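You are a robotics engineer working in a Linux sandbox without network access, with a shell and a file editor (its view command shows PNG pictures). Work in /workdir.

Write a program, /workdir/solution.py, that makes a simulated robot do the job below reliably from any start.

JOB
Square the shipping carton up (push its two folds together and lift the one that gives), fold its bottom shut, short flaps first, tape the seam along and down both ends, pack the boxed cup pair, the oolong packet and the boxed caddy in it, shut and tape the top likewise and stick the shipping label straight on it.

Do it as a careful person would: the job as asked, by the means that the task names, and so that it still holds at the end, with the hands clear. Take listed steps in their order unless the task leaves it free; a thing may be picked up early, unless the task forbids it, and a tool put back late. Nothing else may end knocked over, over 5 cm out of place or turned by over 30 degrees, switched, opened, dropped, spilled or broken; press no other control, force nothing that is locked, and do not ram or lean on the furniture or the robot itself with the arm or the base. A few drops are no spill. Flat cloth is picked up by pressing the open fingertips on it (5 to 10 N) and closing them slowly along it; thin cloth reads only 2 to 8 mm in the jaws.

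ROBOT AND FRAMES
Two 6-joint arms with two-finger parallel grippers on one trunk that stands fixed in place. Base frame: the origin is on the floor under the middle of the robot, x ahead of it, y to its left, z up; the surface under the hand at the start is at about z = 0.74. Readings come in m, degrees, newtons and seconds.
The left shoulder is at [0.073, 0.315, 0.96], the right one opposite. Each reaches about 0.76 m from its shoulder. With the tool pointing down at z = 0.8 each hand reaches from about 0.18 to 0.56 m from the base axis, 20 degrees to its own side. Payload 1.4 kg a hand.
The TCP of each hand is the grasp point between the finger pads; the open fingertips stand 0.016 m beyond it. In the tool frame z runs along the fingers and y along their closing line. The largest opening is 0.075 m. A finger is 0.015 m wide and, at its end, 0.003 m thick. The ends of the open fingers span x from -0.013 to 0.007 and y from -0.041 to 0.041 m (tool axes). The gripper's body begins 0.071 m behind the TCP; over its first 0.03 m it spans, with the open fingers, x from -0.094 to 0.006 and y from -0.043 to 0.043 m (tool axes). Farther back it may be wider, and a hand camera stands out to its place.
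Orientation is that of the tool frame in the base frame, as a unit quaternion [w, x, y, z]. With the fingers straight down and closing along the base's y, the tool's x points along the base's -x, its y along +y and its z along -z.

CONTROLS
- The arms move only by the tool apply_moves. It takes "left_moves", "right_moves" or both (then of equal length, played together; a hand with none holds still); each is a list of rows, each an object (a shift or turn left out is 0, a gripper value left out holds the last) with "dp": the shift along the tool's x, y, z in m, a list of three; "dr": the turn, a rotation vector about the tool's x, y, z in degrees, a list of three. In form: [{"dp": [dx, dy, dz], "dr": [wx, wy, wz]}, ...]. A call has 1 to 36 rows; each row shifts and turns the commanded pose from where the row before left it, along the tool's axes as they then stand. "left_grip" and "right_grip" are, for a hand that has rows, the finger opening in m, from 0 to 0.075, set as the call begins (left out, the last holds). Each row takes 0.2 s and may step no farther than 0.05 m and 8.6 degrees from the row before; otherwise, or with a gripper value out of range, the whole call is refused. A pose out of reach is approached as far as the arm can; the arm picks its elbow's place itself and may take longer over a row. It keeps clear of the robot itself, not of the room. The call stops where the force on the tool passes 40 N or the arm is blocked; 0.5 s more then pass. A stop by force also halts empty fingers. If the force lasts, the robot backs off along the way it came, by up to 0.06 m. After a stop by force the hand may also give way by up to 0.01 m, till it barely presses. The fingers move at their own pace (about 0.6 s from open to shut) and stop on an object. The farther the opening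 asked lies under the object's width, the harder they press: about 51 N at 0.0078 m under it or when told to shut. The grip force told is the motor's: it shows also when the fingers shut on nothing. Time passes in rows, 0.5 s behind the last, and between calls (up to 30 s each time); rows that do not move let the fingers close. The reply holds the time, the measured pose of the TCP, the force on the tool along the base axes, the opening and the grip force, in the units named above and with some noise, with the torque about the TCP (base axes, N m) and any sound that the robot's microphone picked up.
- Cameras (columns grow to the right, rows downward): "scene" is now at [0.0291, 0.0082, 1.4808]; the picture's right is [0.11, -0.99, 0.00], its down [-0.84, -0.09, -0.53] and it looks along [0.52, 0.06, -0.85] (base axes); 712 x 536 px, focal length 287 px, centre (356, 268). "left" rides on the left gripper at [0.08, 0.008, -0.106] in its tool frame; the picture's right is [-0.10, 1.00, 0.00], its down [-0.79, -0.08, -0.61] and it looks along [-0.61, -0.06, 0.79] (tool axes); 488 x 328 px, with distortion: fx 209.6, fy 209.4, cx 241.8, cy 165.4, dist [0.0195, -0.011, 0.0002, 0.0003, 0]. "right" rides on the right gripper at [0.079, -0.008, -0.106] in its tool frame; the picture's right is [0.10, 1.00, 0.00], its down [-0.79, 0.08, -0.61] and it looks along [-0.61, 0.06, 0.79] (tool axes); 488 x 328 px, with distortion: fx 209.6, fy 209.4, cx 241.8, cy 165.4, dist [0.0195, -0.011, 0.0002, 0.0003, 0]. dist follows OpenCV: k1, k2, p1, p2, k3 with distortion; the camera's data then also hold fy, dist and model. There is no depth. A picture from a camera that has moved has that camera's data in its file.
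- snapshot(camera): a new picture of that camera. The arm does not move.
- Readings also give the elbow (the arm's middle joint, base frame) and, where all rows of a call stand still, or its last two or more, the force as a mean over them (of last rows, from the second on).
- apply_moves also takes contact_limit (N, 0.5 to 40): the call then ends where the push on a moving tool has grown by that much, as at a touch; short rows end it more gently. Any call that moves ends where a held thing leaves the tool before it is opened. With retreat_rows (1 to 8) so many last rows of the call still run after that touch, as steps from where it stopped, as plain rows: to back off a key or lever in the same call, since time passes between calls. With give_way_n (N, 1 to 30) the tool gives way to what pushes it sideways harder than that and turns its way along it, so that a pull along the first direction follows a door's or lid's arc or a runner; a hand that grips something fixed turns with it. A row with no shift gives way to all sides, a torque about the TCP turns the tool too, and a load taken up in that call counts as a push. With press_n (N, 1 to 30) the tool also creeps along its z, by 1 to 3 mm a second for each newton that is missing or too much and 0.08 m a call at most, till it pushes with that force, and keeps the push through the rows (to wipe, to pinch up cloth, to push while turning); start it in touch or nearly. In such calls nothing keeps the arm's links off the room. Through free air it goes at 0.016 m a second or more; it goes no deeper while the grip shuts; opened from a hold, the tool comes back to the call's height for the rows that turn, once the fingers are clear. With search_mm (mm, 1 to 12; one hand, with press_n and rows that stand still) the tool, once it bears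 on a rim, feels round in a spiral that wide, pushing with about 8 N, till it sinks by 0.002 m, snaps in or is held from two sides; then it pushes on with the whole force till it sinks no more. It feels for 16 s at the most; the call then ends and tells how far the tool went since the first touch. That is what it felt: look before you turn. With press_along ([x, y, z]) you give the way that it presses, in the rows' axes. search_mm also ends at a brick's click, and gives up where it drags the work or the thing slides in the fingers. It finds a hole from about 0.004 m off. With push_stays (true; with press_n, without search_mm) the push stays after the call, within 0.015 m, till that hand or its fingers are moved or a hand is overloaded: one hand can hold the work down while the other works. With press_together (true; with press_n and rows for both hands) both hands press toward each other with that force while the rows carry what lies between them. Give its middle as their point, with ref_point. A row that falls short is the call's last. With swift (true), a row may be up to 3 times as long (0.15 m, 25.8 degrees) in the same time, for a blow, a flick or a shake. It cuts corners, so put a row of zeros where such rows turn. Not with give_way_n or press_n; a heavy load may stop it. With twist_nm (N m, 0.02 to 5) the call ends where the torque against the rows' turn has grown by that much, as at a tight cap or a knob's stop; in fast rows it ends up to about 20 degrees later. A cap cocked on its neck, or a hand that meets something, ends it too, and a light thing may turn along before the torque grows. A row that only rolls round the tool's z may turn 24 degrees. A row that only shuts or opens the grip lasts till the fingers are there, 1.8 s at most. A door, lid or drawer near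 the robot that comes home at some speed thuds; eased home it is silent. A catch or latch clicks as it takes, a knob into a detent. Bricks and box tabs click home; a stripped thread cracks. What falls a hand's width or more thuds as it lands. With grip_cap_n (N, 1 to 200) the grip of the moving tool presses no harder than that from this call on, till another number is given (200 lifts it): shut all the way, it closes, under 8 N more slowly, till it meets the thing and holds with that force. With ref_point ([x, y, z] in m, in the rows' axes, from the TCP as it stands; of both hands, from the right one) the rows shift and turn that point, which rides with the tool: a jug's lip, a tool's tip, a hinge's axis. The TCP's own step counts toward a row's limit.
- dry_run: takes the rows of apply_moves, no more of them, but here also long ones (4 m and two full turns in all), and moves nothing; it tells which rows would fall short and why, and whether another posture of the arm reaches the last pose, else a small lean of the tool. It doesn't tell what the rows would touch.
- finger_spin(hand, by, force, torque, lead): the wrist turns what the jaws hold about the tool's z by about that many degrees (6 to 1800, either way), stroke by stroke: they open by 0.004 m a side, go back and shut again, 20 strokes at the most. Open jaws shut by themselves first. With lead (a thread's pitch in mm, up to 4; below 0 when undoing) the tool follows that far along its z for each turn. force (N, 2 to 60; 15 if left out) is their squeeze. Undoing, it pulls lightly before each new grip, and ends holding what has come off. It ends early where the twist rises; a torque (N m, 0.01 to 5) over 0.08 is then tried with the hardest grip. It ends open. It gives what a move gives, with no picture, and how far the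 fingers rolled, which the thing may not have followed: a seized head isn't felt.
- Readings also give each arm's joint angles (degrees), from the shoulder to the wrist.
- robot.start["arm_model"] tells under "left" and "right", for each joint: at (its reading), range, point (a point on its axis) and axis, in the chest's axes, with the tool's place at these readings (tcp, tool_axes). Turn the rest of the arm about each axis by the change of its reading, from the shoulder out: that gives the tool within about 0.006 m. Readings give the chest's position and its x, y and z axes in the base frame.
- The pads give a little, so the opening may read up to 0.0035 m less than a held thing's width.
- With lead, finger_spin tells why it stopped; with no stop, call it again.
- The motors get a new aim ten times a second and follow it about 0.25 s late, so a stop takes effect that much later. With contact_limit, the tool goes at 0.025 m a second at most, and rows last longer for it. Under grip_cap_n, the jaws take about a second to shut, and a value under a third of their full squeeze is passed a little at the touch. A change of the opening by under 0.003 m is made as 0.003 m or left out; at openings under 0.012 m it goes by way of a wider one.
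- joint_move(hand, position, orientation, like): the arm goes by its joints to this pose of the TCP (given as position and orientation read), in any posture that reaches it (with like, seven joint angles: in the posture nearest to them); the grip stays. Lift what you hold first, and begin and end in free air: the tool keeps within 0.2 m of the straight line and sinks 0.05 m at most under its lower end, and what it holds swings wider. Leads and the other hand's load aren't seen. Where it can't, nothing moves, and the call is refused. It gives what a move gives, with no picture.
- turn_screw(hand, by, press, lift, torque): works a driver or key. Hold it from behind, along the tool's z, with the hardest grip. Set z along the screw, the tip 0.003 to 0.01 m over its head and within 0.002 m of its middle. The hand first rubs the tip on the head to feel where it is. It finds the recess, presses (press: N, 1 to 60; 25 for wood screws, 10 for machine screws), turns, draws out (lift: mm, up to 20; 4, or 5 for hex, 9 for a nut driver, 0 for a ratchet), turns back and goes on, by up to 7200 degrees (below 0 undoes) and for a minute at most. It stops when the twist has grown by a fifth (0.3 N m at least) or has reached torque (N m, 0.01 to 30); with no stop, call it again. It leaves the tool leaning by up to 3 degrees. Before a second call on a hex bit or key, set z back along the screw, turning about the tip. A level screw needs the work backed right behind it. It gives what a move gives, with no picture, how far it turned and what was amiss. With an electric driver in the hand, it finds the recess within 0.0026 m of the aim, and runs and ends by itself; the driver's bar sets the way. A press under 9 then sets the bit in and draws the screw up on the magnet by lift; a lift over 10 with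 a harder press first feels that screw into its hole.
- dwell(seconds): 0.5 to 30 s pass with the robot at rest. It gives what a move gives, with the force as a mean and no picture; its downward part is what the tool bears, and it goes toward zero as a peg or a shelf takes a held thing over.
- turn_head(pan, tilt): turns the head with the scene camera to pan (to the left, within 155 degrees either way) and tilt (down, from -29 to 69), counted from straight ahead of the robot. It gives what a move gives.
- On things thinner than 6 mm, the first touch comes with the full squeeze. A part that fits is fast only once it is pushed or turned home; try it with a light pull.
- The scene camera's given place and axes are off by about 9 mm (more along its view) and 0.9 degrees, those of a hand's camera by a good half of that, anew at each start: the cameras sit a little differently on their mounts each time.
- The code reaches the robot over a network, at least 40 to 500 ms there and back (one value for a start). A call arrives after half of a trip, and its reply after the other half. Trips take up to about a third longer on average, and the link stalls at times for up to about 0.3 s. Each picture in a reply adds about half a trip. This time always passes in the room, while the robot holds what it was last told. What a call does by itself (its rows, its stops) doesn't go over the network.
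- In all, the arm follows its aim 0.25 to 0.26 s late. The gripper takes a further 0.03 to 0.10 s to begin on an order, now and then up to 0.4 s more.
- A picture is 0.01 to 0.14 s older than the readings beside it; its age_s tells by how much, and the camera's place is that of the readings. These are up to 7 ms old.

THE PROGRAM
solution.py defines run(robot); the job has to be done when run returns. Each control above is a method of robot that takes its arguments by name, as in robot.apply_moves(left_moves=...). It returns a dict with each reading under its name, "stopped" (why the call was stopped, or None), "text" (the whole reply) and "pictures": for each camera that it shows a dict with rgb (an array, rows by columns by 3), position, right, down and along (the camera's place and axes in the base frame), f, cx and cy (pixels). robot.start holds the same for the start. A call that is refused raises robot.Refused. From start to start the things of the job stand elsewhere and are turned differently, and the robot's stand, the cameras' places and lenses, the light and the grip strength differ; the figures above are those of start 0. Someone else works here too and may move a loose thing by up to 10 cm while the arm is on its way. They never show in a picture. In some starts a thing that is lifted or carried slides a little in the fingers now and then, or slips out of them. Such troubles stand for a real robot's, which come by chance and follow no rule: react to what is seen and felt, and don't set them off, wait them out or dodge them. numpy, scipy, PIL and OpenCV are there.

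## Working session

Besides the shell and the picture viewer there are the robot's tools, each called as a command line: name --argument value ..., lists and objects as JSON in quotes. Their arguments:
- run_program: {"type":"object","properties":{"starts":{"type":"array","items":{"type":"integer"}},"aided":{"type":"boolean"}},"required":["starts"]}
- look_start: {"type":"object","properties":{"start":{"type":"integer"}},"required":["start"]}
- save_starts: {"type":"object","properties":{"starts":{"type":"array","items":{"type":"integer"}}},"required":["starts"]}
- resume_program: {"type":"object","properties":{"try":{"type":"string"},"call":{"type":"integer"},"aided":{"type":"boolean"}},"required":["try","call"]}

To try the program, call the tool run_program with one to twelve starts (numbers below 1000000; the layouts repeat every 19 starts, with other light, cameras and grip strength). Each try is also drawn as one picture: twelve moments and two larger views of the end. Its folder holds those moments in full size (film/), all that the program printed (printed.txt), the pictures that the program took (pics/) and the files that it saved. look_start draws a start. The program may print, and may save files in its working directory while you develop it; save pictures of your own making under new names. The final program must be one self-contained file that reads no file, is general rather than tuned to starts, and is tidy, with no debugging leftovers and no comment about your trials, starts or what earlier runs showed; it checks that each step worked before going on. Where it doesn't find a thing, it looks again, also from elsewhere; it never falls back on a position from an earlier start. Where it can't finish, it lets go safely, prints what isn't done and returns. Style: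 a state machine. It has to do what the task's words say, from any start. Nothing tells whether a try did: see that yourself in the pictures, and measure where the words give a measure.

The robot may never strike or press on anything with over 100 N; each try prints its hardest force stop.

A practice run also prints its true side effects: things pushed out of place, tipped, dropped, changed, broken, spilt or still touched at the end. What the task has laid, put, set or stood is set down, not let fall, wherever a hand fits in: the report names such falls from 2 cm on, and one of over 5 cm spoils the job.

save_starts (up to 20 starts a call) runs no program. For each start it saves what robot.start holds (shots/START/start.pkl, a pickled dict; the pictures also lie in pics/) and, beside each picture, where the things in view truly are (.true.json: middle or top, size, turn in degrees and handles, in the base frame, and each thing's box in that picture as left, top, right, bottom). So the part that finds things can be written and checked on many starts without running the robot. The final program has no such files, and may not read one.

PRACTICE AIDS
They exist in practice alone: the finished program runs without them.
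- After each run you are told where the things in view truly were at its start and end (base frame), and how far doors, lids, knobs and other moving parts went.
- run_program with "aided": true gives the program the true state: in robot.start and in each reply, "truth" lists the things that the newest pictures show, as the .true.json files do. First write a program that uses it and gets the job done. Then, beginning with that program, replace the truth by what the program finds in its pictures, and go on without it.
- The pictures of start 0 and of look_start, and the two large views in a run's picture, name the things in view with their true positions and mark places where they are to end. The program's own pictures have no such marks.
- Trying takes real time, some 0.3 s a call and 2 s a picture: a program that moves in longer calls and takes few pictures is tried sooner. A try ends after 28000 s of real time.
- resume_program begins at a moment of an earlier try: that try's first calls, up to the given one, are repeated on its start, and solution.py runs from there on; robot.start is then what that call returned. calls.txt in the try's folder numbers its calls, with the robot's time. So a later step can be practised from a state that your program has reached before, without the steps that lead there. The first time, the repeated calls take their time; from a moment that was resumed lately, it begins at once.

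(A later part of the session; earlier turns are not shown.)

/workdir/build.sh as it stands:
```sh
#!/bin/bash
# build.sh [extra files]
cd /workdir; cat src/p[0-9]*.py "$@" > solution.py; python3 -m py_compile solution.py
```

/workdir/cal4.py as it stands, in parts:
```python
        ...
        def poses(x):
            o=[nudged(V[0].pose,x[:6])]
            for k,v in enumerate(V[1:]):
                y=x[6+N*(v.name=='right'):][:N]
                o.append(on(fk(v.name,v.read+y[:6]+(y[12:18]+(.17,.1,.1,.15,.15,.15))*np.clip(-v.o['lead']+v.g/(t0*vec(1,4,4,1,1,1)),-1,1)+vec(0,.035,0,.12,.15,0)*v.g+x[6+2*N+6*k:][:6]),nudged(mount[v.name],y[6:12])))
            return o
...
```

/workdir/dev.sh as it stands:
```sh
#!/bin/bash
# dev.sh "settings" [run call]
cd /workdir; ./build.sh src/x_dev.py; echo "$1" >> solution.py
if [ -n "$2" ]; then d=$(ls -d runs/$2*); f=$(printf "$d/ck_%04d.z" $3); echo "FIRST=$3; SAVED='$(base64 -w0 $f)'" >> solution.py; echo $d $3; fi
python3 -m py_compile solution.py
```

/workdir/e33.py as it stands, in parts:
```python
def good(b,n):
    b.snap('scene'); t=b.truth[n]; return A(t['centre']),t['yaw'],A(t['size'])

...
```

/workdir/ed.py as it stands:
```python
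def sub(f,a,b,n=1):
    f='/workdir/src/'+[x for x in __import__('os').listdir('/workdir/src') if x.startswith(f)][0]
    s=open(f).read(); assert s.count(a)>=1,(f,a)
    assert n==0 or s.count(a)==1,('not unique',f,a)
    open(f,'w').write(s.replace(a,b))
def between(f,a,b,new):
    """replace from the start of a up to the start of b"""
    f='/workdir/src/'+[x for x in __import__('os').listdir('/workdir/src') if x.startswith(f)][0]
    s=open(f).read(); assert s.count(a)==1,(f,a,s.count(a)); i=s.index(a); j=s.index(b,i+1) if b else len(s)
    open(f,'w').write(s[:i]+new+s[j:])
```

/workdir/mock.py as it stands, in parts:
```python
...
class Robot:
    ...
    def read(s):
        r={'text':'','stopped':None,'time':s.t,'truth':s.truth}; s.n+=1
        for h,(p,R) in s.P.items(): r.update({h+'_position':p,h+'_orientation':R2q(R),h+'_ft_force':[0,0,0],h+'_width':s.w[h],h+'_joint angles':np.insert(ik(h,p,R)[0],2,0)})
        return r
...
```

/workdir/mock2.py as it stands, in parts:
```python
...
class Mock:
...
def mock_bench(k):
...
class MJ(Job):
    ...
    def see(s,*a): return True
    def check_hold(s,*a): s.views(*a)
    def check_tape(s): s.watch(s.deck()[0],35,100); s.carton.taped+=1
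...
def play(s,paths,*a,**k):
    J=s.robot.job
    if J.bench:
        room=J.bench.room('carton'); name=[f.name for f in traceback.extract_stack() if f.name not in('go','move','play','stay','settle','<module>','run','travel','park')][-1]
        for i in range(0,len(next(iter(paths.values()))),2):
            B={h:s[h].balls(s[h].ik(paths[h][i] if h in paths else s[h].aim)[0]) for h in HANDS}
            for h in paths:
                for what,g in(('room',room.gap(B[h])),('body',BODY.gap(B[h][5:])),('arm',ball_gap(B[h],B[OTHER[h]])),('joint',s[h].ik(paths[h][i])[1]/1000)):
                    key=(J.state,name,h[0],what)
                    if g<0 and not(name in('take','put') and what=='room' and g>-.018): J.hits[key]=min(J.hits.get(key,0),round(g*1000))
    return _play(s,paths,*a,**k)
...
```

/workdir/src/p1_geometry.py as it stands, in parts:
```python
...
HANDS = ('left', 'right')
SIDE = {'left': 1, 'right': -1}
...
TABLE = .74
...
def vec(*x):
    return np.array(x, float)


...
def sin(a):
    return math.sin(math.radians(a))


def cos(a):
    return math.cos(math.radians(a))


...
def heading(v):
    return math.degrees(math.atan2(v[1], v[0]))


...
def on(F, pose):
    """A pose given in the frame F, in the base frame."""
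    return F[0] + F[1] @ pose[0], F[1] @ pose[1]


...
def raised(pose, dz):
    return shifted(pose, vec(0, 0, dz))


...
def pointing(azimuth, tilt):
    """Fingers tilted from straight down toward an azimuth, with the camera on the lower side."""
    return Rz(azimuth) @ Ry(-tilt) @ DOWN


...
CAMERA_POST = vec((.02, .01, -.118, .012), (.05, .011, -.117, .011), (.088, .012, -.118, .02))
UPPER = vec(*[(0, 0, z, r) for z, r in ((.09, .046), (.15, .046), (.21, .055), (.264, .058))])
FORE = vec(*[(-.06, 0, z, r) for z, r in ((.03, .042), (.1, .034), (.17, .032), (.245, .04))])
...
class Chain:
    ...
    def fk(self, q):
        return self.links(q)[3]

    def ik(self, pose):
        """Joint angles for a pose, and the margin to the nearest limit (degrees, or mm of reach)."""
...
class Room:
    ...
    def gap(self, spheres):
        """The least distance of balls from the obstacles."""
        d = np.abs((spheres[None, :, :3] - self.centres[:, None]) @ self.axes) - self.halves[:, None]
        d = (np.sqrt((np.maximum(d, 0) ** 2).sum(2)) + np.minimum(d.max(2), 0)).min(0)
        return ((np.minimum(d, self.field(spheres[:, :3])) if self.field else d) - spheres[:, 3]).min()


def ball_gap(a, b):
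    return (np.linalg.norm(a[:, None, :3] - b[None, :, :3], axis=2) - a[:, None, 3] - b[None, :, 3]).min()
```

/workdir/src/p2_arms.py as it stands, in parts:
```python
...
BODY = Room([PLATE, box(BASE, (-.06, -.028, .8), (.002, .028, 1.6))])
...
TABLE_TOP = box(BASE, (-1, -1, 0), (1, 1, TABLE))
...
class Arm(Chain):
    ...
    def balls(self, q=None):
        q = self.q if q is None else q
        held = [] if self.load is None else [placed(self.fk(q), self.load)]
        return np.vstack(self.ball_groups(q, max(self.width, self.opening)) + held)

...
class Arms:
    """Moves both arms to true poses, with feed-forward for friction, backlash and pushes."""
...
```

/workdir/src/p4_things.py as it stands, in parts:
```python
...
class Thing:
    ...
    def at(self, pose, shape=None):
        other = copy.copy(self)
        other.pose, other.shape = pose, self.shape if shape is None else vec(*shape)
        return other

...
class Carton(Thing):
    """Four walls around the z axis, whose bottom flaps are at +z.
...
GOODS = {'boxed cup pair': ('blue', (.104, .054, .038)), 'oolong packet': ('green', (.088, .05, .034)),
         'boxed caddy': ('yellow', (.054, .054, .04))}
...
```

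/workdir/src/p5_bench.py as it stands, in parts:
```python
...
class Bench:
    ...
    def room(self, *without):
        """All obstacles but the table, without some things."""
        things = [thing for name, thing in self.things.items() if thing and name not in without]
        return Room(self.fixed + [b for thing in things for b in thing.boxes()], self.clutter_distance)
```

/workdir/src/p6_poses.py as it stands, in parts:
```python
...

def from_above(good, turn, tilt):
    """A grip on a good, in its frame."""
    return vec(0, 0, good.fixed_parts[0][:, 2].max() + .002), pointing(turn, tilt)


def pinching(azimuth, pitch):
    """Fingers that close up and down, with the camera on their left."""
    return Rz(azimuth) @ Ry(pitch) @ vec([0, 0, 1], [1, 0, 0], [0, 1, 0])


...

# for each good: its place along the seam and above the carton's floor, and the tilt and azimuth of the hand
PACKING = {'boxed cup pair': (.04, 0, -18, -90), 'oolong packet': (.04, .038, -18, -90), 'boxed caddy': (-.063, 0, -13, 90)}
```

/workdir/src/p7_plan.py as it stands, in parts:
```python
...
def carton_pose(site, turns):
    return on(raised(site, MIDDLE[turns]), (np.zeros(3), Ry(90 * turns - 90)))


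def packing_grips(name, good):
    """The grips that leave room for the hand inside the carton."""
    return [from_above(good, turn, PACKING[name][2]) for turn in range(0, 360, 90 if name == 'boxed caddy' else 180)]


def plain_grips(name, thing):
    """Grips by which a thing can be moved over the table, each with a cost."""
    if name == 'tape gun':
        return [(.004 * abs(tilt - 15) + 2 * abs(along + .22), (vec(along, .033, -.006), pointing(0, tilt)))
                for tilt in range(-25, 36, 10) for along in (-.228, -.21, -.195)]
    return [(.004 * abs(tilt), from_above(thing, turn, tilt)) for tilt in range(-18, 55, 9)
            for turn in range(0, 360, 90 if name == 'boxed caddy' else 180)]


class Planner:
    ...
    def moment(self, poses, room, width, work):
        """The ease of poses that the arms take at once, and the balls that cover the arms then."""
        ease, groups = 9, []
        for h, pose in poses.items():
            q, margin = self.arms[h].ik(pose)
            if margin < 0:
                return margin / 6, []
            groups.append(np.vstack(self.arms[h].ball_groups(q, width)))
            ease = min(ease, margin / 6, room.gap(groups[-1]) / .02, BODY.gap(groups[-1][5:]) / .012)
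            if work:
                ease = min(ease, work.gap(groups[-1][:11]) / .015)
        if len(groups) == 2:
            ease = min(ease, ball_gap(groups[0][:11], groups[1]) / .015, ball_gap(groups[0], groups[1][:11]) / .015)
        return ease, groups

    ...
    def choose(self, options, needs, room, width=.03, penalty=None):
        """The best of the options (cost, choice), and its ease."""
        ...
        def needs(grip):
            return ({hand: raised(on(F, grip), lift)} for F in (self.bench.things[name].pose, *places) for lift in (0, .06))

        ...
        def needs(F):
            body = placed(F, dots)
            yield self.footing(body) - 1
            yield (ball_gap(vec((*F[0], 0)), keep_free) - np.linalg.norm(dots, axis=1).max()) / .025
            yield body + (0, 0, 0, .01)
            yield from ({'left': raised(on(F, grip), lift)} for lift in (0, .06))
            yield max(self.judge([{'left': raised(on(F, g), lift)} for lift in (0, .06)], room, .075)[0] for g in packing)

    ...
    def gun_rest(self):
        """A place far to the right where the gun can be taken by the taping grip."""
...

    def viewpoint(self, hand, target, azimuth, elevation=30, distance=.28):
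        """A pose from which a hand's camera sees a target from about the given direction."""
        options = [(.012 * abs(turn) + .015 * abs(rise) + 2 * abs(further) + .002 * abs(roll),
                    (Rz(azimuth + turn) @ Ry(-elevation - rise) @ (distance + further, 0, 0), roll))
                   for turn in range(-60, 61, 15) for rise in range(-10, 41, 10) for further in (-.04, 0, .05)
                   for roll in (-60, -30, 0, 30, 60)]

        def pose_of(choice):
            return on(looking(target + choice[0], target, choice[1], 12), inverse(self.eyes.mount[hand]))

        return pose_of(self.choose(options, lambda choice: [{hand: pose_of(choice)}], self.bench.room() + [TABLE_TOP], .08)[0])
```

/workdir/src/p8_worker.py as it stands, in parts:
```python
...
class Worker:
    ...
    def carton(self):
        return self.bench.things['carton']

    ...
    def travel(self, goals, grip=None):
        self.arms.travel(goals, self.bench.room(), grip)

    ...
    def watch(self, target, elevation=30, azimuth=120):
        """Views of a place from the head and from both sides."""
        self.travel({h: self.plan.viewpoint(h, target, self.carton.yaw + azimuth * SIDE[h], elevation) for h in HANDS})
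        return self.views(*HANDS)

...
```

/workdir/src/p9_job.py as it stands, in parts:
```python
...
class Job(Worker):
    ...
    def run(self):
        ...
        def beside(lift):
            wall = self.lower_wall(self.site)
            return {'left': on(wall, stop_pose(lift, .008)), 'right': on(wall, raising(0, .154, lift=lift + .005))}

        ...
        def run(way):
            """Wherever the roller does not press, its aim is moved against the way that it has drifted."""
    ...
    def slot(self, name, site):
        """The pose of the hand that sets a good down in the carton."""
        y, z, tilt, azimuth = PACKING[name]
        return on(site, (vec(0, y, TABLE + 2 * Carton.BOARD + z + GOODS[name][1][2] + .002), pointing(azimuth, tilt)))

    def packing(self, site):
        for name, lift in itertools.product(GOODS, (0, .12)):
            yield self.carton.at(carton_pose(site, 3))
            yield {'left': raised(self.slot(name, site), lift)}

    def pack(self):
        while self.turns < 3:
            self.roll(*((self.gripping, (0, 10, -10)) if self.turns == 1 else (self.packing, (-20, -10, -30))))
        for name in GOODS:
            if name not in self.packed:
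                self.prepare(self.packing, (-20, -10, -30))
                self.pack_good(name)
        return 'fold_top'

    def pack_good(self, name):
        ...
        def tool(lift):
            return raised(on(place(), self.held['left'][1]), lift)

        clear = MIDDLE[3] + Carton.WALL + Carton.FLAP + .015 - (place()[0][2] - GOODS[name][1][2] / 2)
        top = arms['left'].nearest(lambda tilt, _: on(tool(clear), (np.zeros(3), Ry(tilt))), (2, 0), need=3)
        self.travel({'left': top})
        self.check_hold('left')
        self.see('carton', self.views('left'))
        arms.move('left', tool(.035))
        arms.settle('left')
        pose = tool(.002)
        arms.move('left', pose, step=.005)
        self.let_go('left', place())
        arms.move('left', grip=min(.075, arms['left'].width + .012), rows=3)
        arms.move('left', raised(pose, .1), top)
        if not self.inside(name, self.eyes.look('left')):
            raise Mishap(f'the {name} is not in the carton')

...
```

```bash
cd /workdir; cat > e.py <<'E'
from ed import *
sub('p1','(.09, .046), (.15, .046), (.21, .055), (.264, .058)','(.09, .046), (.15, .048), (.21, .066), (.264, .064)')
sub('p7','work.gap(groups[-1][:11]) / .015','work.gap(groups[-1][:11]) / .01')
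between('p6','def from_above','def pinching','''def from_above(good, turn, tilt, aside=0., rise=.002):
    """A grip on a good, in its frame; it may be set aside toward the camera."""
    return vec(-aside * cos(turn), -aside * sin(turn), good.fixed_parts[0][:, 2].max() + rise), pointing(turn, tilt)


''')
between('p6',"# for each good: its place",None,'''# For each good: its place along the seam and above the carton's floor; the hand's azimuth, tilt and shift along it.
PACKING = {'boxed cup pair': (.04, 0, -90, -10, .017), 'oolong packet': (.04, .038, -90, -10, 0),
           'boxed caddy': (-.063, 0, 90, -12, 0)}
''')
between('p7','def packing_grips','def plain_grips','''def packing_grips(name, good):
    """The grips that leave room for the hand inside the carton."""
    return [from_above(good, turn, *PACKING[name][3:], .005) for turn in range(0, 360, 90 if name == 'boxed caddy' else 180)]


''')
sub('p9','''        y, z, tilt, azimuth = PACKING[name]
        return on(site, (vec(0, y, TABLE + 2 * Carton.BOARD + z + GOODS[name][1][2] + .002), pointing(azimuth, tilt)))''',
'''        y, z, azimuth, tilt, aside = PACKING[name]
        return on(site, (vec(0, y + aside, TABLE + 2 * Carton.BOARD + z + GOODS[name][1][2] + .005), pointing(azimuth, tilt)))''')
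sub('p9','''        for name, lift in itertools.product(GOODS, (0, .12)):
            yield self.carton.at(carton_pose(site, 3))
            yield {'left': raised(self.slot(name, site), lift)}''','''        yield from ({'left': raised(self.slot(name, site), .12)} for name in GOODS)
        for name in GOODS:
            yield self.carton.at(carton_pose(site, 3))
            yield {'left': raised(self.slot(name, site), .005)}''')
sub('p9','pose = tool(.002)','pose = tool(.005)')
sub('p9','(-20, -10, -30)','(-10, 0, -20, -30)',0)
sub('p7','''    def viewpoint(self, hand, target, azimuth, elevation=30, distance=.28):
        """A pose from which a hand's camera sees a target from about the given direction."""''','''    def viewpoint(self, hand, target, azimuth, elevation=30, distance=.28, **beside):
        """A pose from which a hand's camera sees a target from about the given direction, beside the other hand."""''')
sub('p7','''        return pose_of(self.choose(options, lambda choice: [{hand: pose_of(choice)}], self.bench.room() + [TABLE_TOP], .08)[0])''',
'''        def needs(choice):
            yield {hand: pose_of(choice)}
            for h, pose in beside.items():
                yield ball_gap(*[self.arms[k].balls(self.arms[k].ik(p)[0]) for k, p in ((h, pose), (hand, pose_of(choice)))]) / .03

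        return pose_of(self.choose(options, needs, self.bench.room() + [TABLE_TOP], .08)[0])''')
sub('p8','''        self.travel({h: self.plan.viewpoint(h, target, self.carton.yaw + azimuth * SIDE[h], elevation) for h in HANDS})
''','''        poses = {}
        for h in HANDS:
            poses[h] = self.plan.viewpoint(h, target, self.carton.yaw + azimuth * SIDE[h], elevation, **poses)
        self.travel(poses)
''')
E
python3 e.py; cat > m.sh <<'E'
#!/bin/bash
cd /workdir; echo "$@" | tr ' ' '\n' | xargs -P2 -I{} sh -c 'OMP_NUM_THREADS=1 python3 mock2.py {} > tmp/m{}.txt 2>&1'; for k in "$@"; do cat tmp/m$k.txt | grep -v '^not done\|^the carton is packed' | cut -c1-420; done
E
chmod +x m.sh; sed -i "s/def check_hold(s,\*a): s.views(\*a)/def check_hold(s,*a): s.views(*a)\n    def back_off(s): print([f.name+':%d'%f.lineno for f in traceback.extract_tb(sys.exc_info()[2])][1:])/; s/not(name in('take','put') and/not(name in('take','put','pack_good') and/" mock2.py; time ./m.sh 2 6 4 1
```

```text
2 [cket] squa(0.45,0.04,0)1.1 grip(0.45,0.11,0)1.3 fold(0.45,0.06,0)1.3 > tapi(0.42,-0.08,50)1.3 > grip(0.50,-0.12,0)1.3 grip(0.47,0.03,0)0.9 pack(0.41,0.09,-10)1.0 pack(0.41,0.09,-10)1.0 [cket] pack(0.41,0.09,-10)1.0 [addy] > fold(0.41,0.09,0)1.3 > tapi(0.42,-0.03,50)1.3 > labe(0.42,-0.03,5)1.3 | calls 447 pics 181 sim 1109 cpu 11
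     
taping the bottom: there is no free way for the arm
['tape_bottom:253', 'tape_seam:280', 'travel:35', 'travel:217']
6 [pair] [cket] squa(0.32,-0.10,-4)1.1 grip(0.33,-0.03,-4)1.3 fold(0.35,-0.00,0)1.3 > tapi(0.35,-0.20,50)1.1 | calls 134 pics 58 sim 317 cpu 7
     
4 > squa(0.47,-0.00,8)1.0 grip(0.46,0.06,8)1.3 fold(0.48,0.06,0)1.3 > tapi(0.51,-0.02,60)1.3 > grip(0.54,0.01,0)1.3 [cket] grip(0.56,-0.00,0)1.1 [pair] [cket] > pack(0.48,0.19,-10)1.1 [pair] pack(0.48,0.19,-10)1.1 pack(0.48,0.19,-10)1.1 [addy] > fold(0.50,0.13,8)1.3 > tapi(0.51,-0.11,50)1.1 > labe(0.48,-0.05,5)1.3 | calls 499 pics 205 sim 1221 cpu 12
     
1 [cket] squa(0.44,-0.07,14)1.0 grip(0.43,-0.01,14)1.1 fold(0.42,-0.00,0)1.3 > tapi(0.47,-0.09,50)1.2 > grip(0.47,-0.09,10)1.3 grip(0.47,-0.09,10)1.1 [pair] pack(0.41,0.07,-10)1.0 pack(0.41,0.07,-10)1.0 [cket] pack(0.41,0.07,-10)1.0 > fold(0.42,0.07,0)1.3 > tapi(0.47,-0.08,50)1.3 > labe(0.45,-0.08,5)1.3 | calls 449 pics 181 sim 1114 cpu 12
     
real	0m24.393s
user	0m43.920s
sys	0m0.257s
```

```bash
cd /workdir; cat > t.py <<'E'
exec(open('mock2.py').read().split("if __name__")[0])
_r=Arms.route
def route(s,hand,goal,room,other,**k):
    w=_r(s,hand,goal,room,other,**k)
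    if w is None:
        a=s[hand]; room=room+[TABLE_TOP]
        for q in (a.ik(a.aim)[0],goal):
            B=a.balls(q); print(hand,q.round(),a.fk(q)[0],'room',round(room.gap(B),3),int(np.argmin([room.gap(b[None]) for b in B])),'body',round(BODY.gap(B[5:]),3),5+int(np.argmin([BODY.gap(b[None]) for b in B[5:]])),'arm',round(ball_gap(B,other),3),len(B))
    return w
Arms.route=route
for st in map(int,sys.argv[1:]):
    m=Mock(st); J=m.job=MJ(m); J.B=mock_bench(st); J.log=[]; J.hits={}; J.TRIES=1; J.run(); print(J.log,J.gun_rest[0],heading(J.gun_rest[1][:,0]),J.gun_home[0])
E
cp t.py why.py; python3 why.py 6; ./m.sh 0 3 5 8 9 10 11 12 13 14 15 16 17 18
```

```text
0 [pair] > squa(0.39,0.07,8)1.3 grip(0.38,0.14,8)1.3 fold(0.39,0.10,8)1.3 > tapi(0.42,-0.08,50)1.3 > grip(0.50,-0.12,0)1.3 grip(0.47,-0.06,10)1.1 [cket] pack(0.41,0.06,-20)1.0 pack(0.41,0.06,-20)1.0 pack(0.41,0.06,-20)1.0 > fold(0.41,0.07,0)1.3 > tapi(0.42,-0.03,50)1.3 > labe(0.42,-0.03,5)1.3 | calls 446 pics 177 sim 1123 cpu 12
     
3 [cket] > [cket] squa(0.39,0.10,0)1.1 grip(0.39,0.17,0)1.1 fold(0.39,0.10,8)1.3 > tapi(0.41,-0.08,50)1.3 > grip(0.35,-0.03,-10)1.3 > grip(0.38,0.13,0)1.3 pack(0.38,0.13,-10)1.0 pack(0.38,0.13,-10)1.0 pack(0.38,0.13,-10)1.0 [addy] > fold(0.41,0.10,0)1.3 > tapi(0.41,-0.02,50)1.2 > labe(0.41,0.04,5)1.3 | calls 467 pics 189 sim 1162 cpu 13
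     square/slide/l/body:-2
5 [pair] > squa(0.42,0.07,0)1.2 grip(0.42,0.14,0)1.3 fold(0.42,0.06,0)1.3 > tapi(0.47,-0.09,50)1.2 > grip(0.47,-0.09,10)1.3 grip(0.53,-0.08,0)0.8 pack(0.42,0.10,-10)1.0 pack(0.42,0.10,-10)1.0 pack(0.42,0.10,-10)1.0 [addy] > fold(0.42,0.10,0)1.3 > tapi(0.47,-0.08,50)1.3 > labe(0.48,-0.03,5)1.3 | calls 444 pics 177 sim 1115 cpu 13
     pack/approach/l/room:-1 pack/take/l/room:-23
8 [pair] [cket] > squa(0.38,0.07,8)1.3 grip(0.37,0.14,8)1.3 fold(0.36,0.06,0)1.3 > tapi(0.41,-0.08,50)1.3 > grip(0.44,-0.09,10)1.3 > grip(0.38,0.10,0)1.3 [cket] pack(0.38,0.10,-10)1.0 pack(0.38,0.10,-10)1.0 pack(0.38,0.10,-10)1.0 > fold(0.38,0.09,0)1.3 > tapi(0.41,-0.02,50)1.2 > labe(0.41,-0.02,5)1.3 | calls 463 pics 189 sim 1141 cpu 12
     
9 [pair] [cket] squa(0.43,-0.09,8)1.0 grip(0.42,-0.02,8)1.3 fold(0.42,-0.02,0)1.3 > tapi(0.42,-0.08,50)1.3 > grip(0.44,-0.08,0)1.3 grip(0.44,-0.08,0)0.9 [pair] [cket] [addy] pack(0.41,0.06,-20)1.0 [pair] pack(0.41,0.06,-20)1.0 pack(0.41,0.06,-20)1.0 > fold(0.41,0.06,0)1.3 > tapi(0.42,-0.11,50)1.3 > labe(0.42,-0.11,5)1.3 | calls 485 pics 205 sim 1169 cpu 12
     
10 [pair] [cket] > squa(0.44,0.06,0)1.3 grip(0.44,0.12,0)1.3 fold(0.44,0.06,0)1.3 > tapi(0.47,-0.09,50)1.2 > grip(0.50,-0.12,0)1.3 grip(0.51,-0.12,0)1.2 pack(0.42,0.10,-10)1.0 pack(0.42,0.10,-10)1.0 pack(0.42,0.10,-10)1.0 [addy] > fold(0.42,0.10,0)1.3 > tapi(0.47,-0.08,50)1.3 > labe(0.47,-0.06,5)1.3 | calls 459 pics 185 sim 1146 cpu 12
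     
11 [pair] [addy] squa(0.37,0.04,1)1.2 grip(0.37,0.11,1)1.3 fold(0.38,0.06,0)1.3 > tapi(0.41,-0.08,50)1.3 > grip(0.36,0.03,0)1.3 > grip(0.39,0.07,0)1.3 pack(0.41,0.07,-10)1.0 pack(0.41,0.07,-10)1.0 [cket] pack(0.41,0.07,-10)1.0 > fold(0.41,0.07,0)1.3 > tapi(0.41,-0.08,50)1.2 > labe(0.41,-0.03,5)1.3 | calls 456 pics 185 sim 1134 cpu 11
     
squaring the carton: there is no free way for the arm
['square:83', 'stage_gun:67', 'move_gun:154', 'put:140', 'travel:35', 'travel:217']
12  | calls 8 pics 5 sim 18 cpu 3
     square/take/r/body:-2
squaring the carton: a pose is out of the left arm's reach
['square:85', 'prepare:49', 'prepare:218', 'clear:165', 'move_aside:52', 'move_aside:158', 'take:126', 'approach:90', 'travel:35', 'travel:229', 'play:67', 'play:94']
13 [pair] [cket] | calls 28 pics 18 sim 63 cpu 2
     square/approach/l/body:-13 square/approach/l/joint:-3
14 [cket] > squa(0.39,0.10,0)1.1 grip(0.39,0.17,0)1.1 fold(0.39,0.10,8)1.3 > tapi(0.41,-0.08,50)1.3 > grip(0.35,-0.03,-10)1.3 > grip(0.41,0.13,0)1.3 pack(0.41,0.13,-10)1.0 pack(0.41,0.13,-10)1.0 pack(0.41,0.13,-10)1.0 [addy] > fold(0.41,0.13,8)1.3 > tapi(0.41,-0.02,50)1.2 > labe(0.41,0.01,5)1.3 | calls 455 pics 181 sim 1147 cpu 12
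     square/slide/l/body:-11
15 [pair] [cket] > squa(0.38,0.12,8)1.2 grip(0.37,0.18,8)1.3 fold(0.38,0.06,0)1.3 > tapi(0.42,-0.02,60)1.3 > grip(0.41,0.10,0)1.3 > grip(0.41,0.15,0)1.3 pack(0.38,0.15,-10)1.0 pack(0.38,0.15,-10)1.0 pack(0.38,0.15,-10)1.0 > fold(0.39,0.13,8)1.3 > tapi(0.42,-0.03,50)1.3 > labe(0.45,0.01,5)1.3 | calls 454 pics 181 sim 1137 cpu 11
     
16 [cket] [addy] > squa(0.36,0.04,0)1.2 grip(0.36,0.11,0)1.3 fold(0.36,0.06,0)1.3 > tapi(0.38,-0.14,40)1.0 > grip(0.36,0.03,0)1.3 > grip(0.38,0.07,0)1.3 pack(0.38,0.10,-10)1.0 pack(0.38,0.10,-10)1.0 pack(0.38,0.10,-10)1.0 > fold(0.38,0.10,8)1.3 > tapi(0.38,-0.09,40)1.0 > labe(0.36,-0.09,5)1.3 | calls 453 pics 181 sim 1139 cpu 12
     square/take/r/room:-18 square/put/r/room:-24 square/slide/r/body:-14 tidy/take/r/room:-18 tidy/put/r/room:-24
17 [cket] [addy] > squa(0.41,0.07,0)1.3 grip(0.41,0.14,0)1.3 fold(0.41,0.06,0)1.3 > tapi(0.41,-0.14,50)1.3 > grip(0.44,-0.11,10)1.3 grip(0.42,0.06,0)1.1 pack(0.41,0.09,-10)1.0 pack(0.41,0.09,-10)1.0 [cket] pack(0.41,0.09,-10)1.0 > fold(0.41,0.09,0)1.3 > tapi(0.41,-0.08,50)1.2 > labe(0.41,-0.08,5)1.3 | calls 457 pics 185 sim 1139 cpu 12
     
18 [pair] > squa(0.38,0.06,8)1.3 grip(0.37,0.12,8)1.3 fold(0.36,0.06,0)1.3 > tapi(0.41,-0.14,50)1.3 > grip(0.45,-0.12,10)1.3 grip(0.42,0.04,0)1.1 pack(0.36,0.10,-10)1.0 pack(0.36,0.10,-10)1.0 [cket] pack(0.36,0.10,-10)1.0 > fold(0.38,0.09,0)1.3 > tapi(0.41,-0.08,50)1.2 > labe(0.41,-0.05,5)1.3 | calls 447 pics 177 sim 1141 cpu 12
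     Traceback (most recent call last):
  File "/workdir/why.py", line 1, in <module>
    exec(open('mock2.py').read().split("if __name__")[0])
    ~~~~^^^^^^^^^^^^^^^^^^^^^^^^^^^^^^^^^^^^^^^^^^^^^^^^^
  File "<string>", line 1
    exec(open('/workdir/lay.py').read().split("
                                              ^
SyntaxError: unterminated string literal (detected at line 1)
```

```bash
cd /workdir; sed -i 's/split("if __name__")\[0\])$/rsplit("if __name__",1)[0])/' why.py; python3 why.py 6 12 | cut -c1-250; ./dev.sh "MAX_SETBACKS=3"
```

```text
right [ 19.  49.  81.  52. 100. -83.] [ 0.495 -0.225  0.793] room -0.017 16 body 0.252 12 arm 0.425 207
right [-21.   2. 114.   2.  22. -29.] [ 0.481 -0.306  1.063] room 0.036 195 body 0.247 42 arm 0.447 207
taping the bottom: there is no free way for the arm
['tape_bottom:253', 'tape_seam:280', 'travel:35', 'travel:217']
not done: taping the bottom, packing, folding the top, taping the top, labelling, putting the tape gun back
['[pair]', '[cket]', 'squa(0.32,-0.10,-4)1.1', 'grip(0.33,-0.03,-4)1.3', 'fold(0.35,-0.00,0)1.3', '>', 'tapi(0.35,-0.20,50)1.1'] [ 0.504 -0.425  0.769] -78.0 [ 0.522 -0.43   0.769]
right [-21.  25. 126.  43.  95. -20.] [ 0.241 -0.402  0.793] room 0.029 201 body -0.002 154 arm 0.493 207
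right [-35.  31. 116.  44.  80.  42.] [ 0.309 -0.405  0.793] room 0.0 61 body 0.09 15 arm 0.516 207
squaring the carton: there is no free way for the arm
['square:83', 'stage_gun:67', 'move_gun:154', 'put:140', 'travel:35', 'travel:217']
not done: squaring the carton, folding the bottom, taping the bottom, packing, folding the top, taping the top, labelling, putting the tape gun back
[] [ 0.324 -0.635  0.769] -78.0 [ 0.47  -0.435  0.769]
```

run_program --starts '[17,1,4,8]' --aided true

```text
start 17: the program ran to its end; ended at 1025 s after 584 calls; force stops 0; side effects: none; picture: runs/065_start17/film.png
truly, at the start (base frame, m): shipping carton middle [0.385, 0.075, 0.742], turned -90.0 degrees; boxed cup pair middle [0.258, 0.332, 0.759], turned 117.0 degrees; shipping carton inside top [0.343, 0.075, 0.813], turned -90.0 degrees; oolong packet middle [0.493, 0.249, 0.757], turned 159.0 degrees; boxed caddy middle [0.468, 0.356, 0.76], turned -118.0 degrees; shipping label middle [0.578, -0.335, 0.815], turned -90.0 degrees; shipping carton back bottom flap middle [0.301, -0.065, 0.751], turned to 0.0 degrees (shut 90.0, open 0.0); shipping carton front bottom flap middle [0.301, 0.075, 0.742], turned to 0.0 degrees (shut 90.0, open 0.0); shipping carton back wall middle [0.385, -0.065, 0.751], turned to 178.0 degrees (shut 90.0, open 0.0); shipping carton left bottom flap middle [0.305, 0.105, 0.748], turned to 0.0 degrees (shut 90.0, open 0.0); shipping carton left wall middle [0.385, 0.105, 0.748], turned to 2.0 degrees (shut 90.0, open 0.0); shipping carton left top flap middle [0.465, 0.105, 0.748], turned to 0.0 degrees (shut 90.0, open 0.0); shipping carton back top flap middle [0.469, -0.065, 0.751], turned to 0.0 degrees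 (shut 90.0, open 0.0); shipping carton front top flap middle [0.469, 0.075, 0.742], turned to 0.0 degrees (shut 90.0, open 0.0); millstone lid middle [0.295, 0.51, 0.752], turned 90.0 degrees; millstone bowl middle [0.425, 0.524, 0.771], turned -30.0 degrees
truly, at the end (base frame, m): shipping carton middle [0.373, -0.121, 0.859], turned -41.0 degrees; boxed cup pair middle [0.257, 0.335, 0.759], turned 118.0 degrees; shipping carton inside top [0.419, -0.066, 0.901], turned -41.0 degrees; oolong packet middle [0.494, 0.445, 0.757], turned -61.0 degrees; boxed caddy middle [0.296, 0.421, 0.76], turned 121.0 degrees; shipping label middle [0.578, -0.335, 0.815], turned -90.0 degrees; shipping carton left bottom flap middle [0.369, -0.023, 0.903], turned to 90.0 degrees (shut 90.0, open 0.0); shipping carton right bottom flap middle [0.47, -0.109, 0.903], turned to 90.0 degrees (shut 90.0, open 0.0); shipping carton front bottom flap middle [0.396, -0.094, 0.907], turned to 90.3 degrees (shut 90.0, open 0.0); shipping carton left wall middle [0.342, 0.0, 0.859], turned to 89.8 degrees (shut 90.0, open 0.0); shipping carton back bottom flap middle [0.443, -0.039, 0.907], turned to 90.3 degrees (shut 90.0, open 0.0); shipping carton right wall middle [0.497, -0.132, 0.859], turned to 89.8 degrees (shut 90.0, open 0.0); shipping carton back wall middle [0.466, -0.012, 0.859], turned to 90.2 degrees (shut 90.0, open 0.0); shipping carton left top flap middle [0.343, 0.0, 0.779], turned to 0.9 degrees (shut 90.0, open 0.0); shipping carton right top flap middle [0.497, -0.133, 0.779], turned to -0.0 degrees (shut 90.0, open 0.0); shipping carton front top flap middle [0.373, -0.121, 0.775], turned to 0.6 degrees (shut 90.0, open 0.0)
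truly, parts that move: shipping carton back bottom flap turns from 90 (shut) to 0 (open) degrees: 0 at the start, -0.2 to 90.3 on the way, 90.3 at the end; shipping carton front bottom flap turns from 90 (shut) to 0 (open) degrees: 0 at the start, 0 to 90.4 on the way, 90.3 at the end; shipping carton back wall turns from 90 (shut) to 0 (open) degrees: 178 at the start, 45 to 178 on the way, 90.2 at the end; shipping carton left bottom flap turns from 90 (shut) to 0 (open) degrees: 0 at the start, 0 to 105.4 on the way, 90 at the end; shipping carton left wall turns from 90 (shut) to 0 (open) degrees: 2 at the start, 2 to 135 on the way, 89.8 at the end; shipping carton left top flap turns from 90 (shut) to 0 (open) degrees: 0 at the start, 0 to 1.9 on the way, 0.9 at the end; shipping carton back top flap turns from 90 (shut) to 0 (open) degrees: 0 at the start, 0 to 10.3 on the way, 1.4 at the end; shipping carton front top flap turns from 90 (shut) to 0 (open) degrees: 0 at the start, -5.1 to 3.9 on the way, 0.6 at the end
taping the bottom: tape is missing on the right end
taping the bottom: tape is missing on the right end
taping the bottom: tape is missing on the right end
taping the bottom: tape is missing on the right end

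start 1: the program ran to its end; ended at 559 s after 268 calls; force stops 0; side effects: none; picture: runs/065_start1/film.png
truly, at the start (base frame, m): shipping carton middle [0.427, -0.006, 0.742], turned -76.0 degrees; boxed cup pair middle [0.467, 0.31, 0.759], turned 175.0 degrees; shipping carton inside top [0.386, -0.016, 0.813], turned -76.0 degrees; oolong packet middle [0.515, 0.208, 0.757], turned 43.0 degrees; boxed caddy middle [0.577, 0.317, 0.76], turned 152.0 degrees; shipping label middle [0.676, -0.386, 0.815], turned -90.0 degrees; shipping carton back bottom flap middle [0.379, -0.162, 0.751], turned to 0.0 degrees (shut 90.0, open 0.0); shipping carton front bottom flap middle [0.346, -0.026, 0.742], turned to 0.0 degrees (shut 90.0, open 0.0); shipping carton left bottom flap middle [0.342, 0.004, 0.748], turned to 0.0 degrees (shut 90.0, open 0.0); shipping carton back wall middle [0.461, -0.142, 0.751], turned to 178.0 degrees (shut 90.0, open 0.0); shipping carton left wall middle [0.42, 0.023, 0.748], turned to 2.0 degrees (shut 90.0, open 0.0); shipping carton back top flap middle [0.542, -0.122, 0.751], turned to 0.0 degrees (shut 90.0, open 0.0); shipping carton front top flap middle [0.508, 0.014, 0.742], turned to 0.0 degrees (shut 90.0, open 0.0); shipping carton left top flap middle [0.497, 0.042, 0.748], turned to 0.0 degrees (shut 90.0, open 0.0); red tape gun middle [0.479, -0.34, 0.769], turned 0.0 degrees; millstone lid middle [0.395, 0.46, 0.752], turned 90.0 degrees
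truly, at the end (base frame, m): shipping carton middle [0.419, 0.02, 0.742], turned -75.0 degrees; boxed cup pair middle [0.467, 0.31, 0.759], turned 175.0 degrees; shipping carton inside top [0.379, 0.009, 0.813], turned -75.0 degrees; oolong packet middle [0.554, 0.196, 0.757], turned 61.0 degrees; boxed caddy middle [0.577, 0.317, 0.76], turned 152.0 degrees; shipping label middle [0.676, -0.386, 0.815], turned -90.0 degrees; red tape gun middle [0.33, -0.309, 0.769], turned -74.0 degrees; tasting cup middle [0.29, -0.55, 0.754], turned 90.0 degrees; tasting cup middle [0.37, -0.55, 0.754], turned 90.0 degrees; millstone lid middle [0.395, 0.46, 0.752], turned 90.0 degrees; tasting cup middle [0.29, -0.63, 0.754], turned 90.0 degrees; infuser basket middle [0.385, 0.55, 0.758], turned 90.0 degrees; tasting cup middle [0.45, -0.55, 0.754], turned 90.0 degrees; tasting cup middle [0.37, -0.63, 0.754], turned 90.0 degrees; shipping carton right bottom flap middle [0.384, -0.156, 0.778], turned to -0.0 degrees (shut 90.0, open 0.0); shipping carton back bottom flap middle [0.37, -0.117, 0.819], turned to -0.0 degrees (shut 90.0, open 0.0)
truly, parts that move: shipping carton back bottom flap turns from 90 (shut) to 0 (open) degrees: 0 at the start, 0 to 0 on the way, -0 at the end; shipping carton front bottom flap turns from 90 (shut) to 0 (open) degrees: 0 at the start, 0 to 0.2 on the way, 0.2 at the end; shipping carton left bottom flap turns from 90 (shut) to 0 (open) degrees: 0 at the start, 0 to 0 on the way, -0 at the end; shipping carton back wall turns from 90 (shut) to 0 (open) degrees: 178 at the start, 109.7 to 178 on the way, 148.6 at the end; shipping carton left wall turns from 90 (shut) to 0 (open) degrees: 2 at the start, 2 to 70.3 on the way, 31.4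 at the end; shipping carton back top flap turns from 90 (shut) to 0 (open) degrees: 0 at the start, 0 to 0 on the way, -0 at the end; shipping carton front top flap turns from 90 (shut) to 0 (open) degrees: 0 at the start, 0 to 0 on the way, 0 at the end; shipping carton left top flap turns from 90 (shut) to 0 (open) degrees: 0 at the start, 0 to 0.4 on the way, 0.4 at the end
squaring the carton: the carton has not opened
squaring the carton: the carton is not where it was
squaring the carton: the carton is not where it was
squaring the carton: the carton is not where it was
squaring the carton: the carton is not where it was
squaring the carton: the carton is not where it was
squaring the carton: the carton is nowhere to be seen

start 4: the program ran to its end; ended at 585 s after 274 calls; force stops 1, the hardest at 40 N; side effects: none; picture: runs/065_start4/film.png
truly, at the start (base frame, m): shipping carton middle [0.476, 0.105, 0.742], turned -76.0 degrees; boxed cup pair middle [0.46, 0.397, 0.759], turned -154.0 degrees; shipping carton inside top [0.435, 0.095, 0.813], turned -76.0 degrees; oolong packet middle [0.589, 0.274, 0.757], turned 7.0 degrees; boxed caddy middle [0.68, 0.384, 0.76], turned 14.0 degrees; shipping label middle [0.734, -0.338, 0.815], turned -90.0 degrees; shipping carton back bottom flap middle [0.428, -0.05, 0.751], turned to 0.0 degrees (shut 90.0, open 0.0); shipping carton left bottom flap middle [0.391, 0.115, 0.748], turned to 0.0 degrees (shut 90.0, open 0.0); shipping carton left wall middle [0.469, 0.135, 0.748], turned to 2.0 degrees (shut 90.0, open 0.0); shipping carton front bottom flap middle [0.395, 0.085, 0.742], turned to 0.0 degrees (shut 90.0, open 0.0); shipping carton left top flap middle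 [0.546, 0.154, 0.748], turned to 0.0 degrees (shut 90.0, open 0.0); millstone lid middle [0.445, 0.51, 0.752], turned 90.0 degrees; shipping carton back wall middle [0.51, -0.03, 0.751], turned to 178.0 degrees (shut 90.0, open 0.0); shipping carton front top flap middle [0.557, 0.126, 0.742], turned to 0.0 degrees (shut 90.0, open 0.0); millstone bowl middle [0.575, 0.524, 0.771], turned -30.0 degrees; infuser basket middle [0.435, 0.6, 0.758], turned 90.0 degrees
truly, at the end (base frame, m): boxed cup pair middle [0.46, 0.398, 0.759], turned -156.0 degrees; shipping carton inside top [0.475, 0.194, 0.073], turned 170.0 degrees; oolong packet middle [0.589, 0.274, 0.757], turned 7.0 degrees; boxed caddy middle [0.68, 0.384, 0.76], turned 14.0 degrees; shipping label middle [0.734, -0.338, 0.815], turned -90.0 degrees; tasting cup middle [0.34, -0.5, 0.754], turned 90.0 degrees; tasting cup middle [0.34, -0.58, 0.754], turned 90.0 degrees; tasting cup middle [0.42, -0.5, 0.754], turned 90.0 degrees; red tape gun middle [0.403, -0.245, 0.769], turned -49.0 degrees; millstone lid middle [0.445, 0.51, 0.752], turned 90.0 degrees; tasting cup middle [0.42, -0.58, 0.754], turned 90.0 degrees; infuser basket middle [0.435, 0.6, 0.758], turned 90.0 degrees; tasting cup middle [0.5, -0.5, 0.754], turned 90.0 degrees; tasting cup middle [0.5, -0.58, 0.754], turned 90.0 degrees; millstone bowl middle [0.575, 0.524, 0.771], turned -30.0 degrees
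truly, parts that move: shipping carton back bottom flap turns from 90 (shut) to 0 (open) degrees: 0 at the start, 0 to 0.4 on the way, 0.3 at the end; shipping carton left bottom flap turns from 90 (shut) to 0 (open) degrees: 0 at the start, 0 to 0.1 on the way, 0.1 at the end; shipping carton left wall turns from 90 (shut) to 0 (open) degrees: 2 at the start, 2 to 2 on the way, 2 at the end; shipping carton front bottom flap turns from 90 (shut) to 0 (open) degrees: 0 at the start, 0 to 0.2 on the way, 0.2 at the end; shipping carton left top flap turns from 90 (shut) to 0 (open) degrees: 0 at the start, 0 to 0.1 on the way, 0.1 at the end; shipping carton back wall turns from 90 (shut) to 0 (open) degrees: 178 at the start, 178 to 178 on the way, 178 at the end; shipping carton front top flap turns from 90 (shut) to 0 (open) degrees: 0 at the start, 0 to 0.2 on the way, 0.1 at the end; shipping carton back top flap turns from 90 (shut) to 0 (open) degrees: 0 at the start, 0 to 0.4 on the way, 0.3 at the end
squaring the carton: a pose is out of the right arm's reach
squaring the carton: a pose is out of the right arm's reach
squaring the carton: the carton is nowhere to be seen
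squaring the carton: the carton is nowhere to be seen

start 8: the program ran to its end; ended at 904 s after 536 calls; force stops 0; side effects: none; picture: runs/065_start8/film.png
truly, at the start (base frame, m): shipping carton middle [0.331, 0.105, 0.742], turned -65.0 degrees; boxed cup pair middle [0.346, 0.405, 0.759], turned -32.0 degrees; shipping carton inside top [0.293, 0.087, 0.813], turned -65.0 degrees; oolong packet middle [0.367, 0.287, 0.757], turned 94.0 degrees; boxed caddy middle [0.265, 0.3, 0.76], turned 158.0 degrees; shipping label middle [0.578, -0.268, 0.815], turned -88.0 degrees; shipping carton front bottom flap middle [0.255, 0.069, 0.742], turned to 0.0 degrees (shut 90.0, open 0.0); shipping carton left bottom flap middle [0.246, 0.098, 0.748], turned to 0.0 degrees (shut 90.0, open 0.0); shipping carton back bottom flap middle [0.315, -0.057, 0.751], turned to 0.0 degrees (shut 90.0, open 0.0); shipping carton left wall middle [0.318, 0.132, 0.748], turned to 2.0 degrees (shut 90.0, open 0.0); shipping carton back wall middle [0.39, -0.021, 0.751], turned to 178.0 degrees (shut 90.0, open 0.0); shipping carton left top flap middle [0.39, 0.167, 0.748], turned to 0.0 degrees (shut 90.0, open 0.0); shipping carton front top flap middle [0.407, 0.141, 0.742], turned to 0.0 degrees (shut 90.0, open 0.0); shipping carton back top flap middle [0.466, 0.015, 0.751], turned to 0.0 degrees (shut 90.0, open 0.0); red tape gun middle [0.379, -0.24, 0.769], turned 0.0 degrees; carton leaflet middle [0.587, 0.202, 0.886], turned -86.0 degrees
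truly, at the end (base frame, m): shipping carton middle [0.362, 0.152, 0.742], turned -85.0 degrees; boxed cup pair middle [0.464, 0.48, 0.759], turned -90.0 degrees; shipping carton inside top [0.32, 0.148, 0.813], turned -85.0 degrees; oolong packet middle [0.389, 0.454, 0.757], turned -90.0 degrees; boxed caddy middle [0.263, 0.328, 0.76], turned 91.0 degrees; shipping label middle [0.578, -0.268, 0.815], turned -88.0 degrees; shipping carton back bottom flap middle [0.29, 0.005, 0.751], turned to 0.0 degrees (shut 90.0, open 0.0); shipping carton back wall middle [0.374, 0.013, 0.751], turned to 178.0 degrees (shut 90.0, open 0.0); shipping carton front bottom flap middle [0.278, 0.145, 0.742], turned to 0.2 degrees (shut 90.0, open 0.0); shipping carton left bottom flap middle [0.279, 0.175, 0.748], turned to 0.0 degrees (shut 90.0, open 0.0); shipping carton left wall middle [0.359, 0.182, 0.748], turned to 2.0 degrees (shut 90.0, open 0.0); shipping carton back top flap middle [0.457, 0.02, 0.751], turned to 0.0 degrees (shut 90.0, open 0.0); shipping carton front top flap middle [0.445, 0.159, 0.742], turned to 0.0 degrees (shut 90.0, open 0.0); shipping carton left top flap middle [0.439, 0.189, 0.748], turned to 0.0 degrees (shut 90.0, open 0.0); millstone lid middle [0.295, 0.56, 0.752], turned 90.0 degrees; red tape gun middle [0.358, -0.223, 0.769], turned -35.0 degrees
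truly, parts that move: shipping carton front bottom flap turns from 90 (shut) to 0 (open) degrees: 0 at the start, 0 to 0.2 on the way, 0.2 at the end; shipping carton left bottom flap turns from 90 (shut) to 0 (open) degrees: 0 at the start, 0 to 0 on the way, 0 at the end; shipping carton back bottom flap turns from 90 (shut) to 0 (open) degrees: 0 at the start, 0 to 0 on the way, 0 at the end; shipping carton left wall turns from 90 (shut) to 0 (open) degrees: 2 at the start, 2 to 2 on the way, 2 at the end; shipping carton back wall turns from 90 (shut) to 0 (open) degrees: 178 at the start, 178 to 178 on the way, 178 at the end; shipping carton left top flap turns from 90 (shut) to 0 (open) degrees: 0 at the start, 0 to 0 on the way, 0 at the end; shipping carton front top flap turns from 90 (shut) to 0 (open) degrees: 0 at the start, 0 to 0 on the way, 0 at the end; shipping carton back top flap turns from 90 (shut) to 0 (open) degrees: 0 at the start, 0 to 0 on the way, 0 at the end
squaring the carton: the carton has not opened
squaring the carton: the carton has not opened
squaring the carton: the carton has not opened
squaring the carton: the carton has not opened
```

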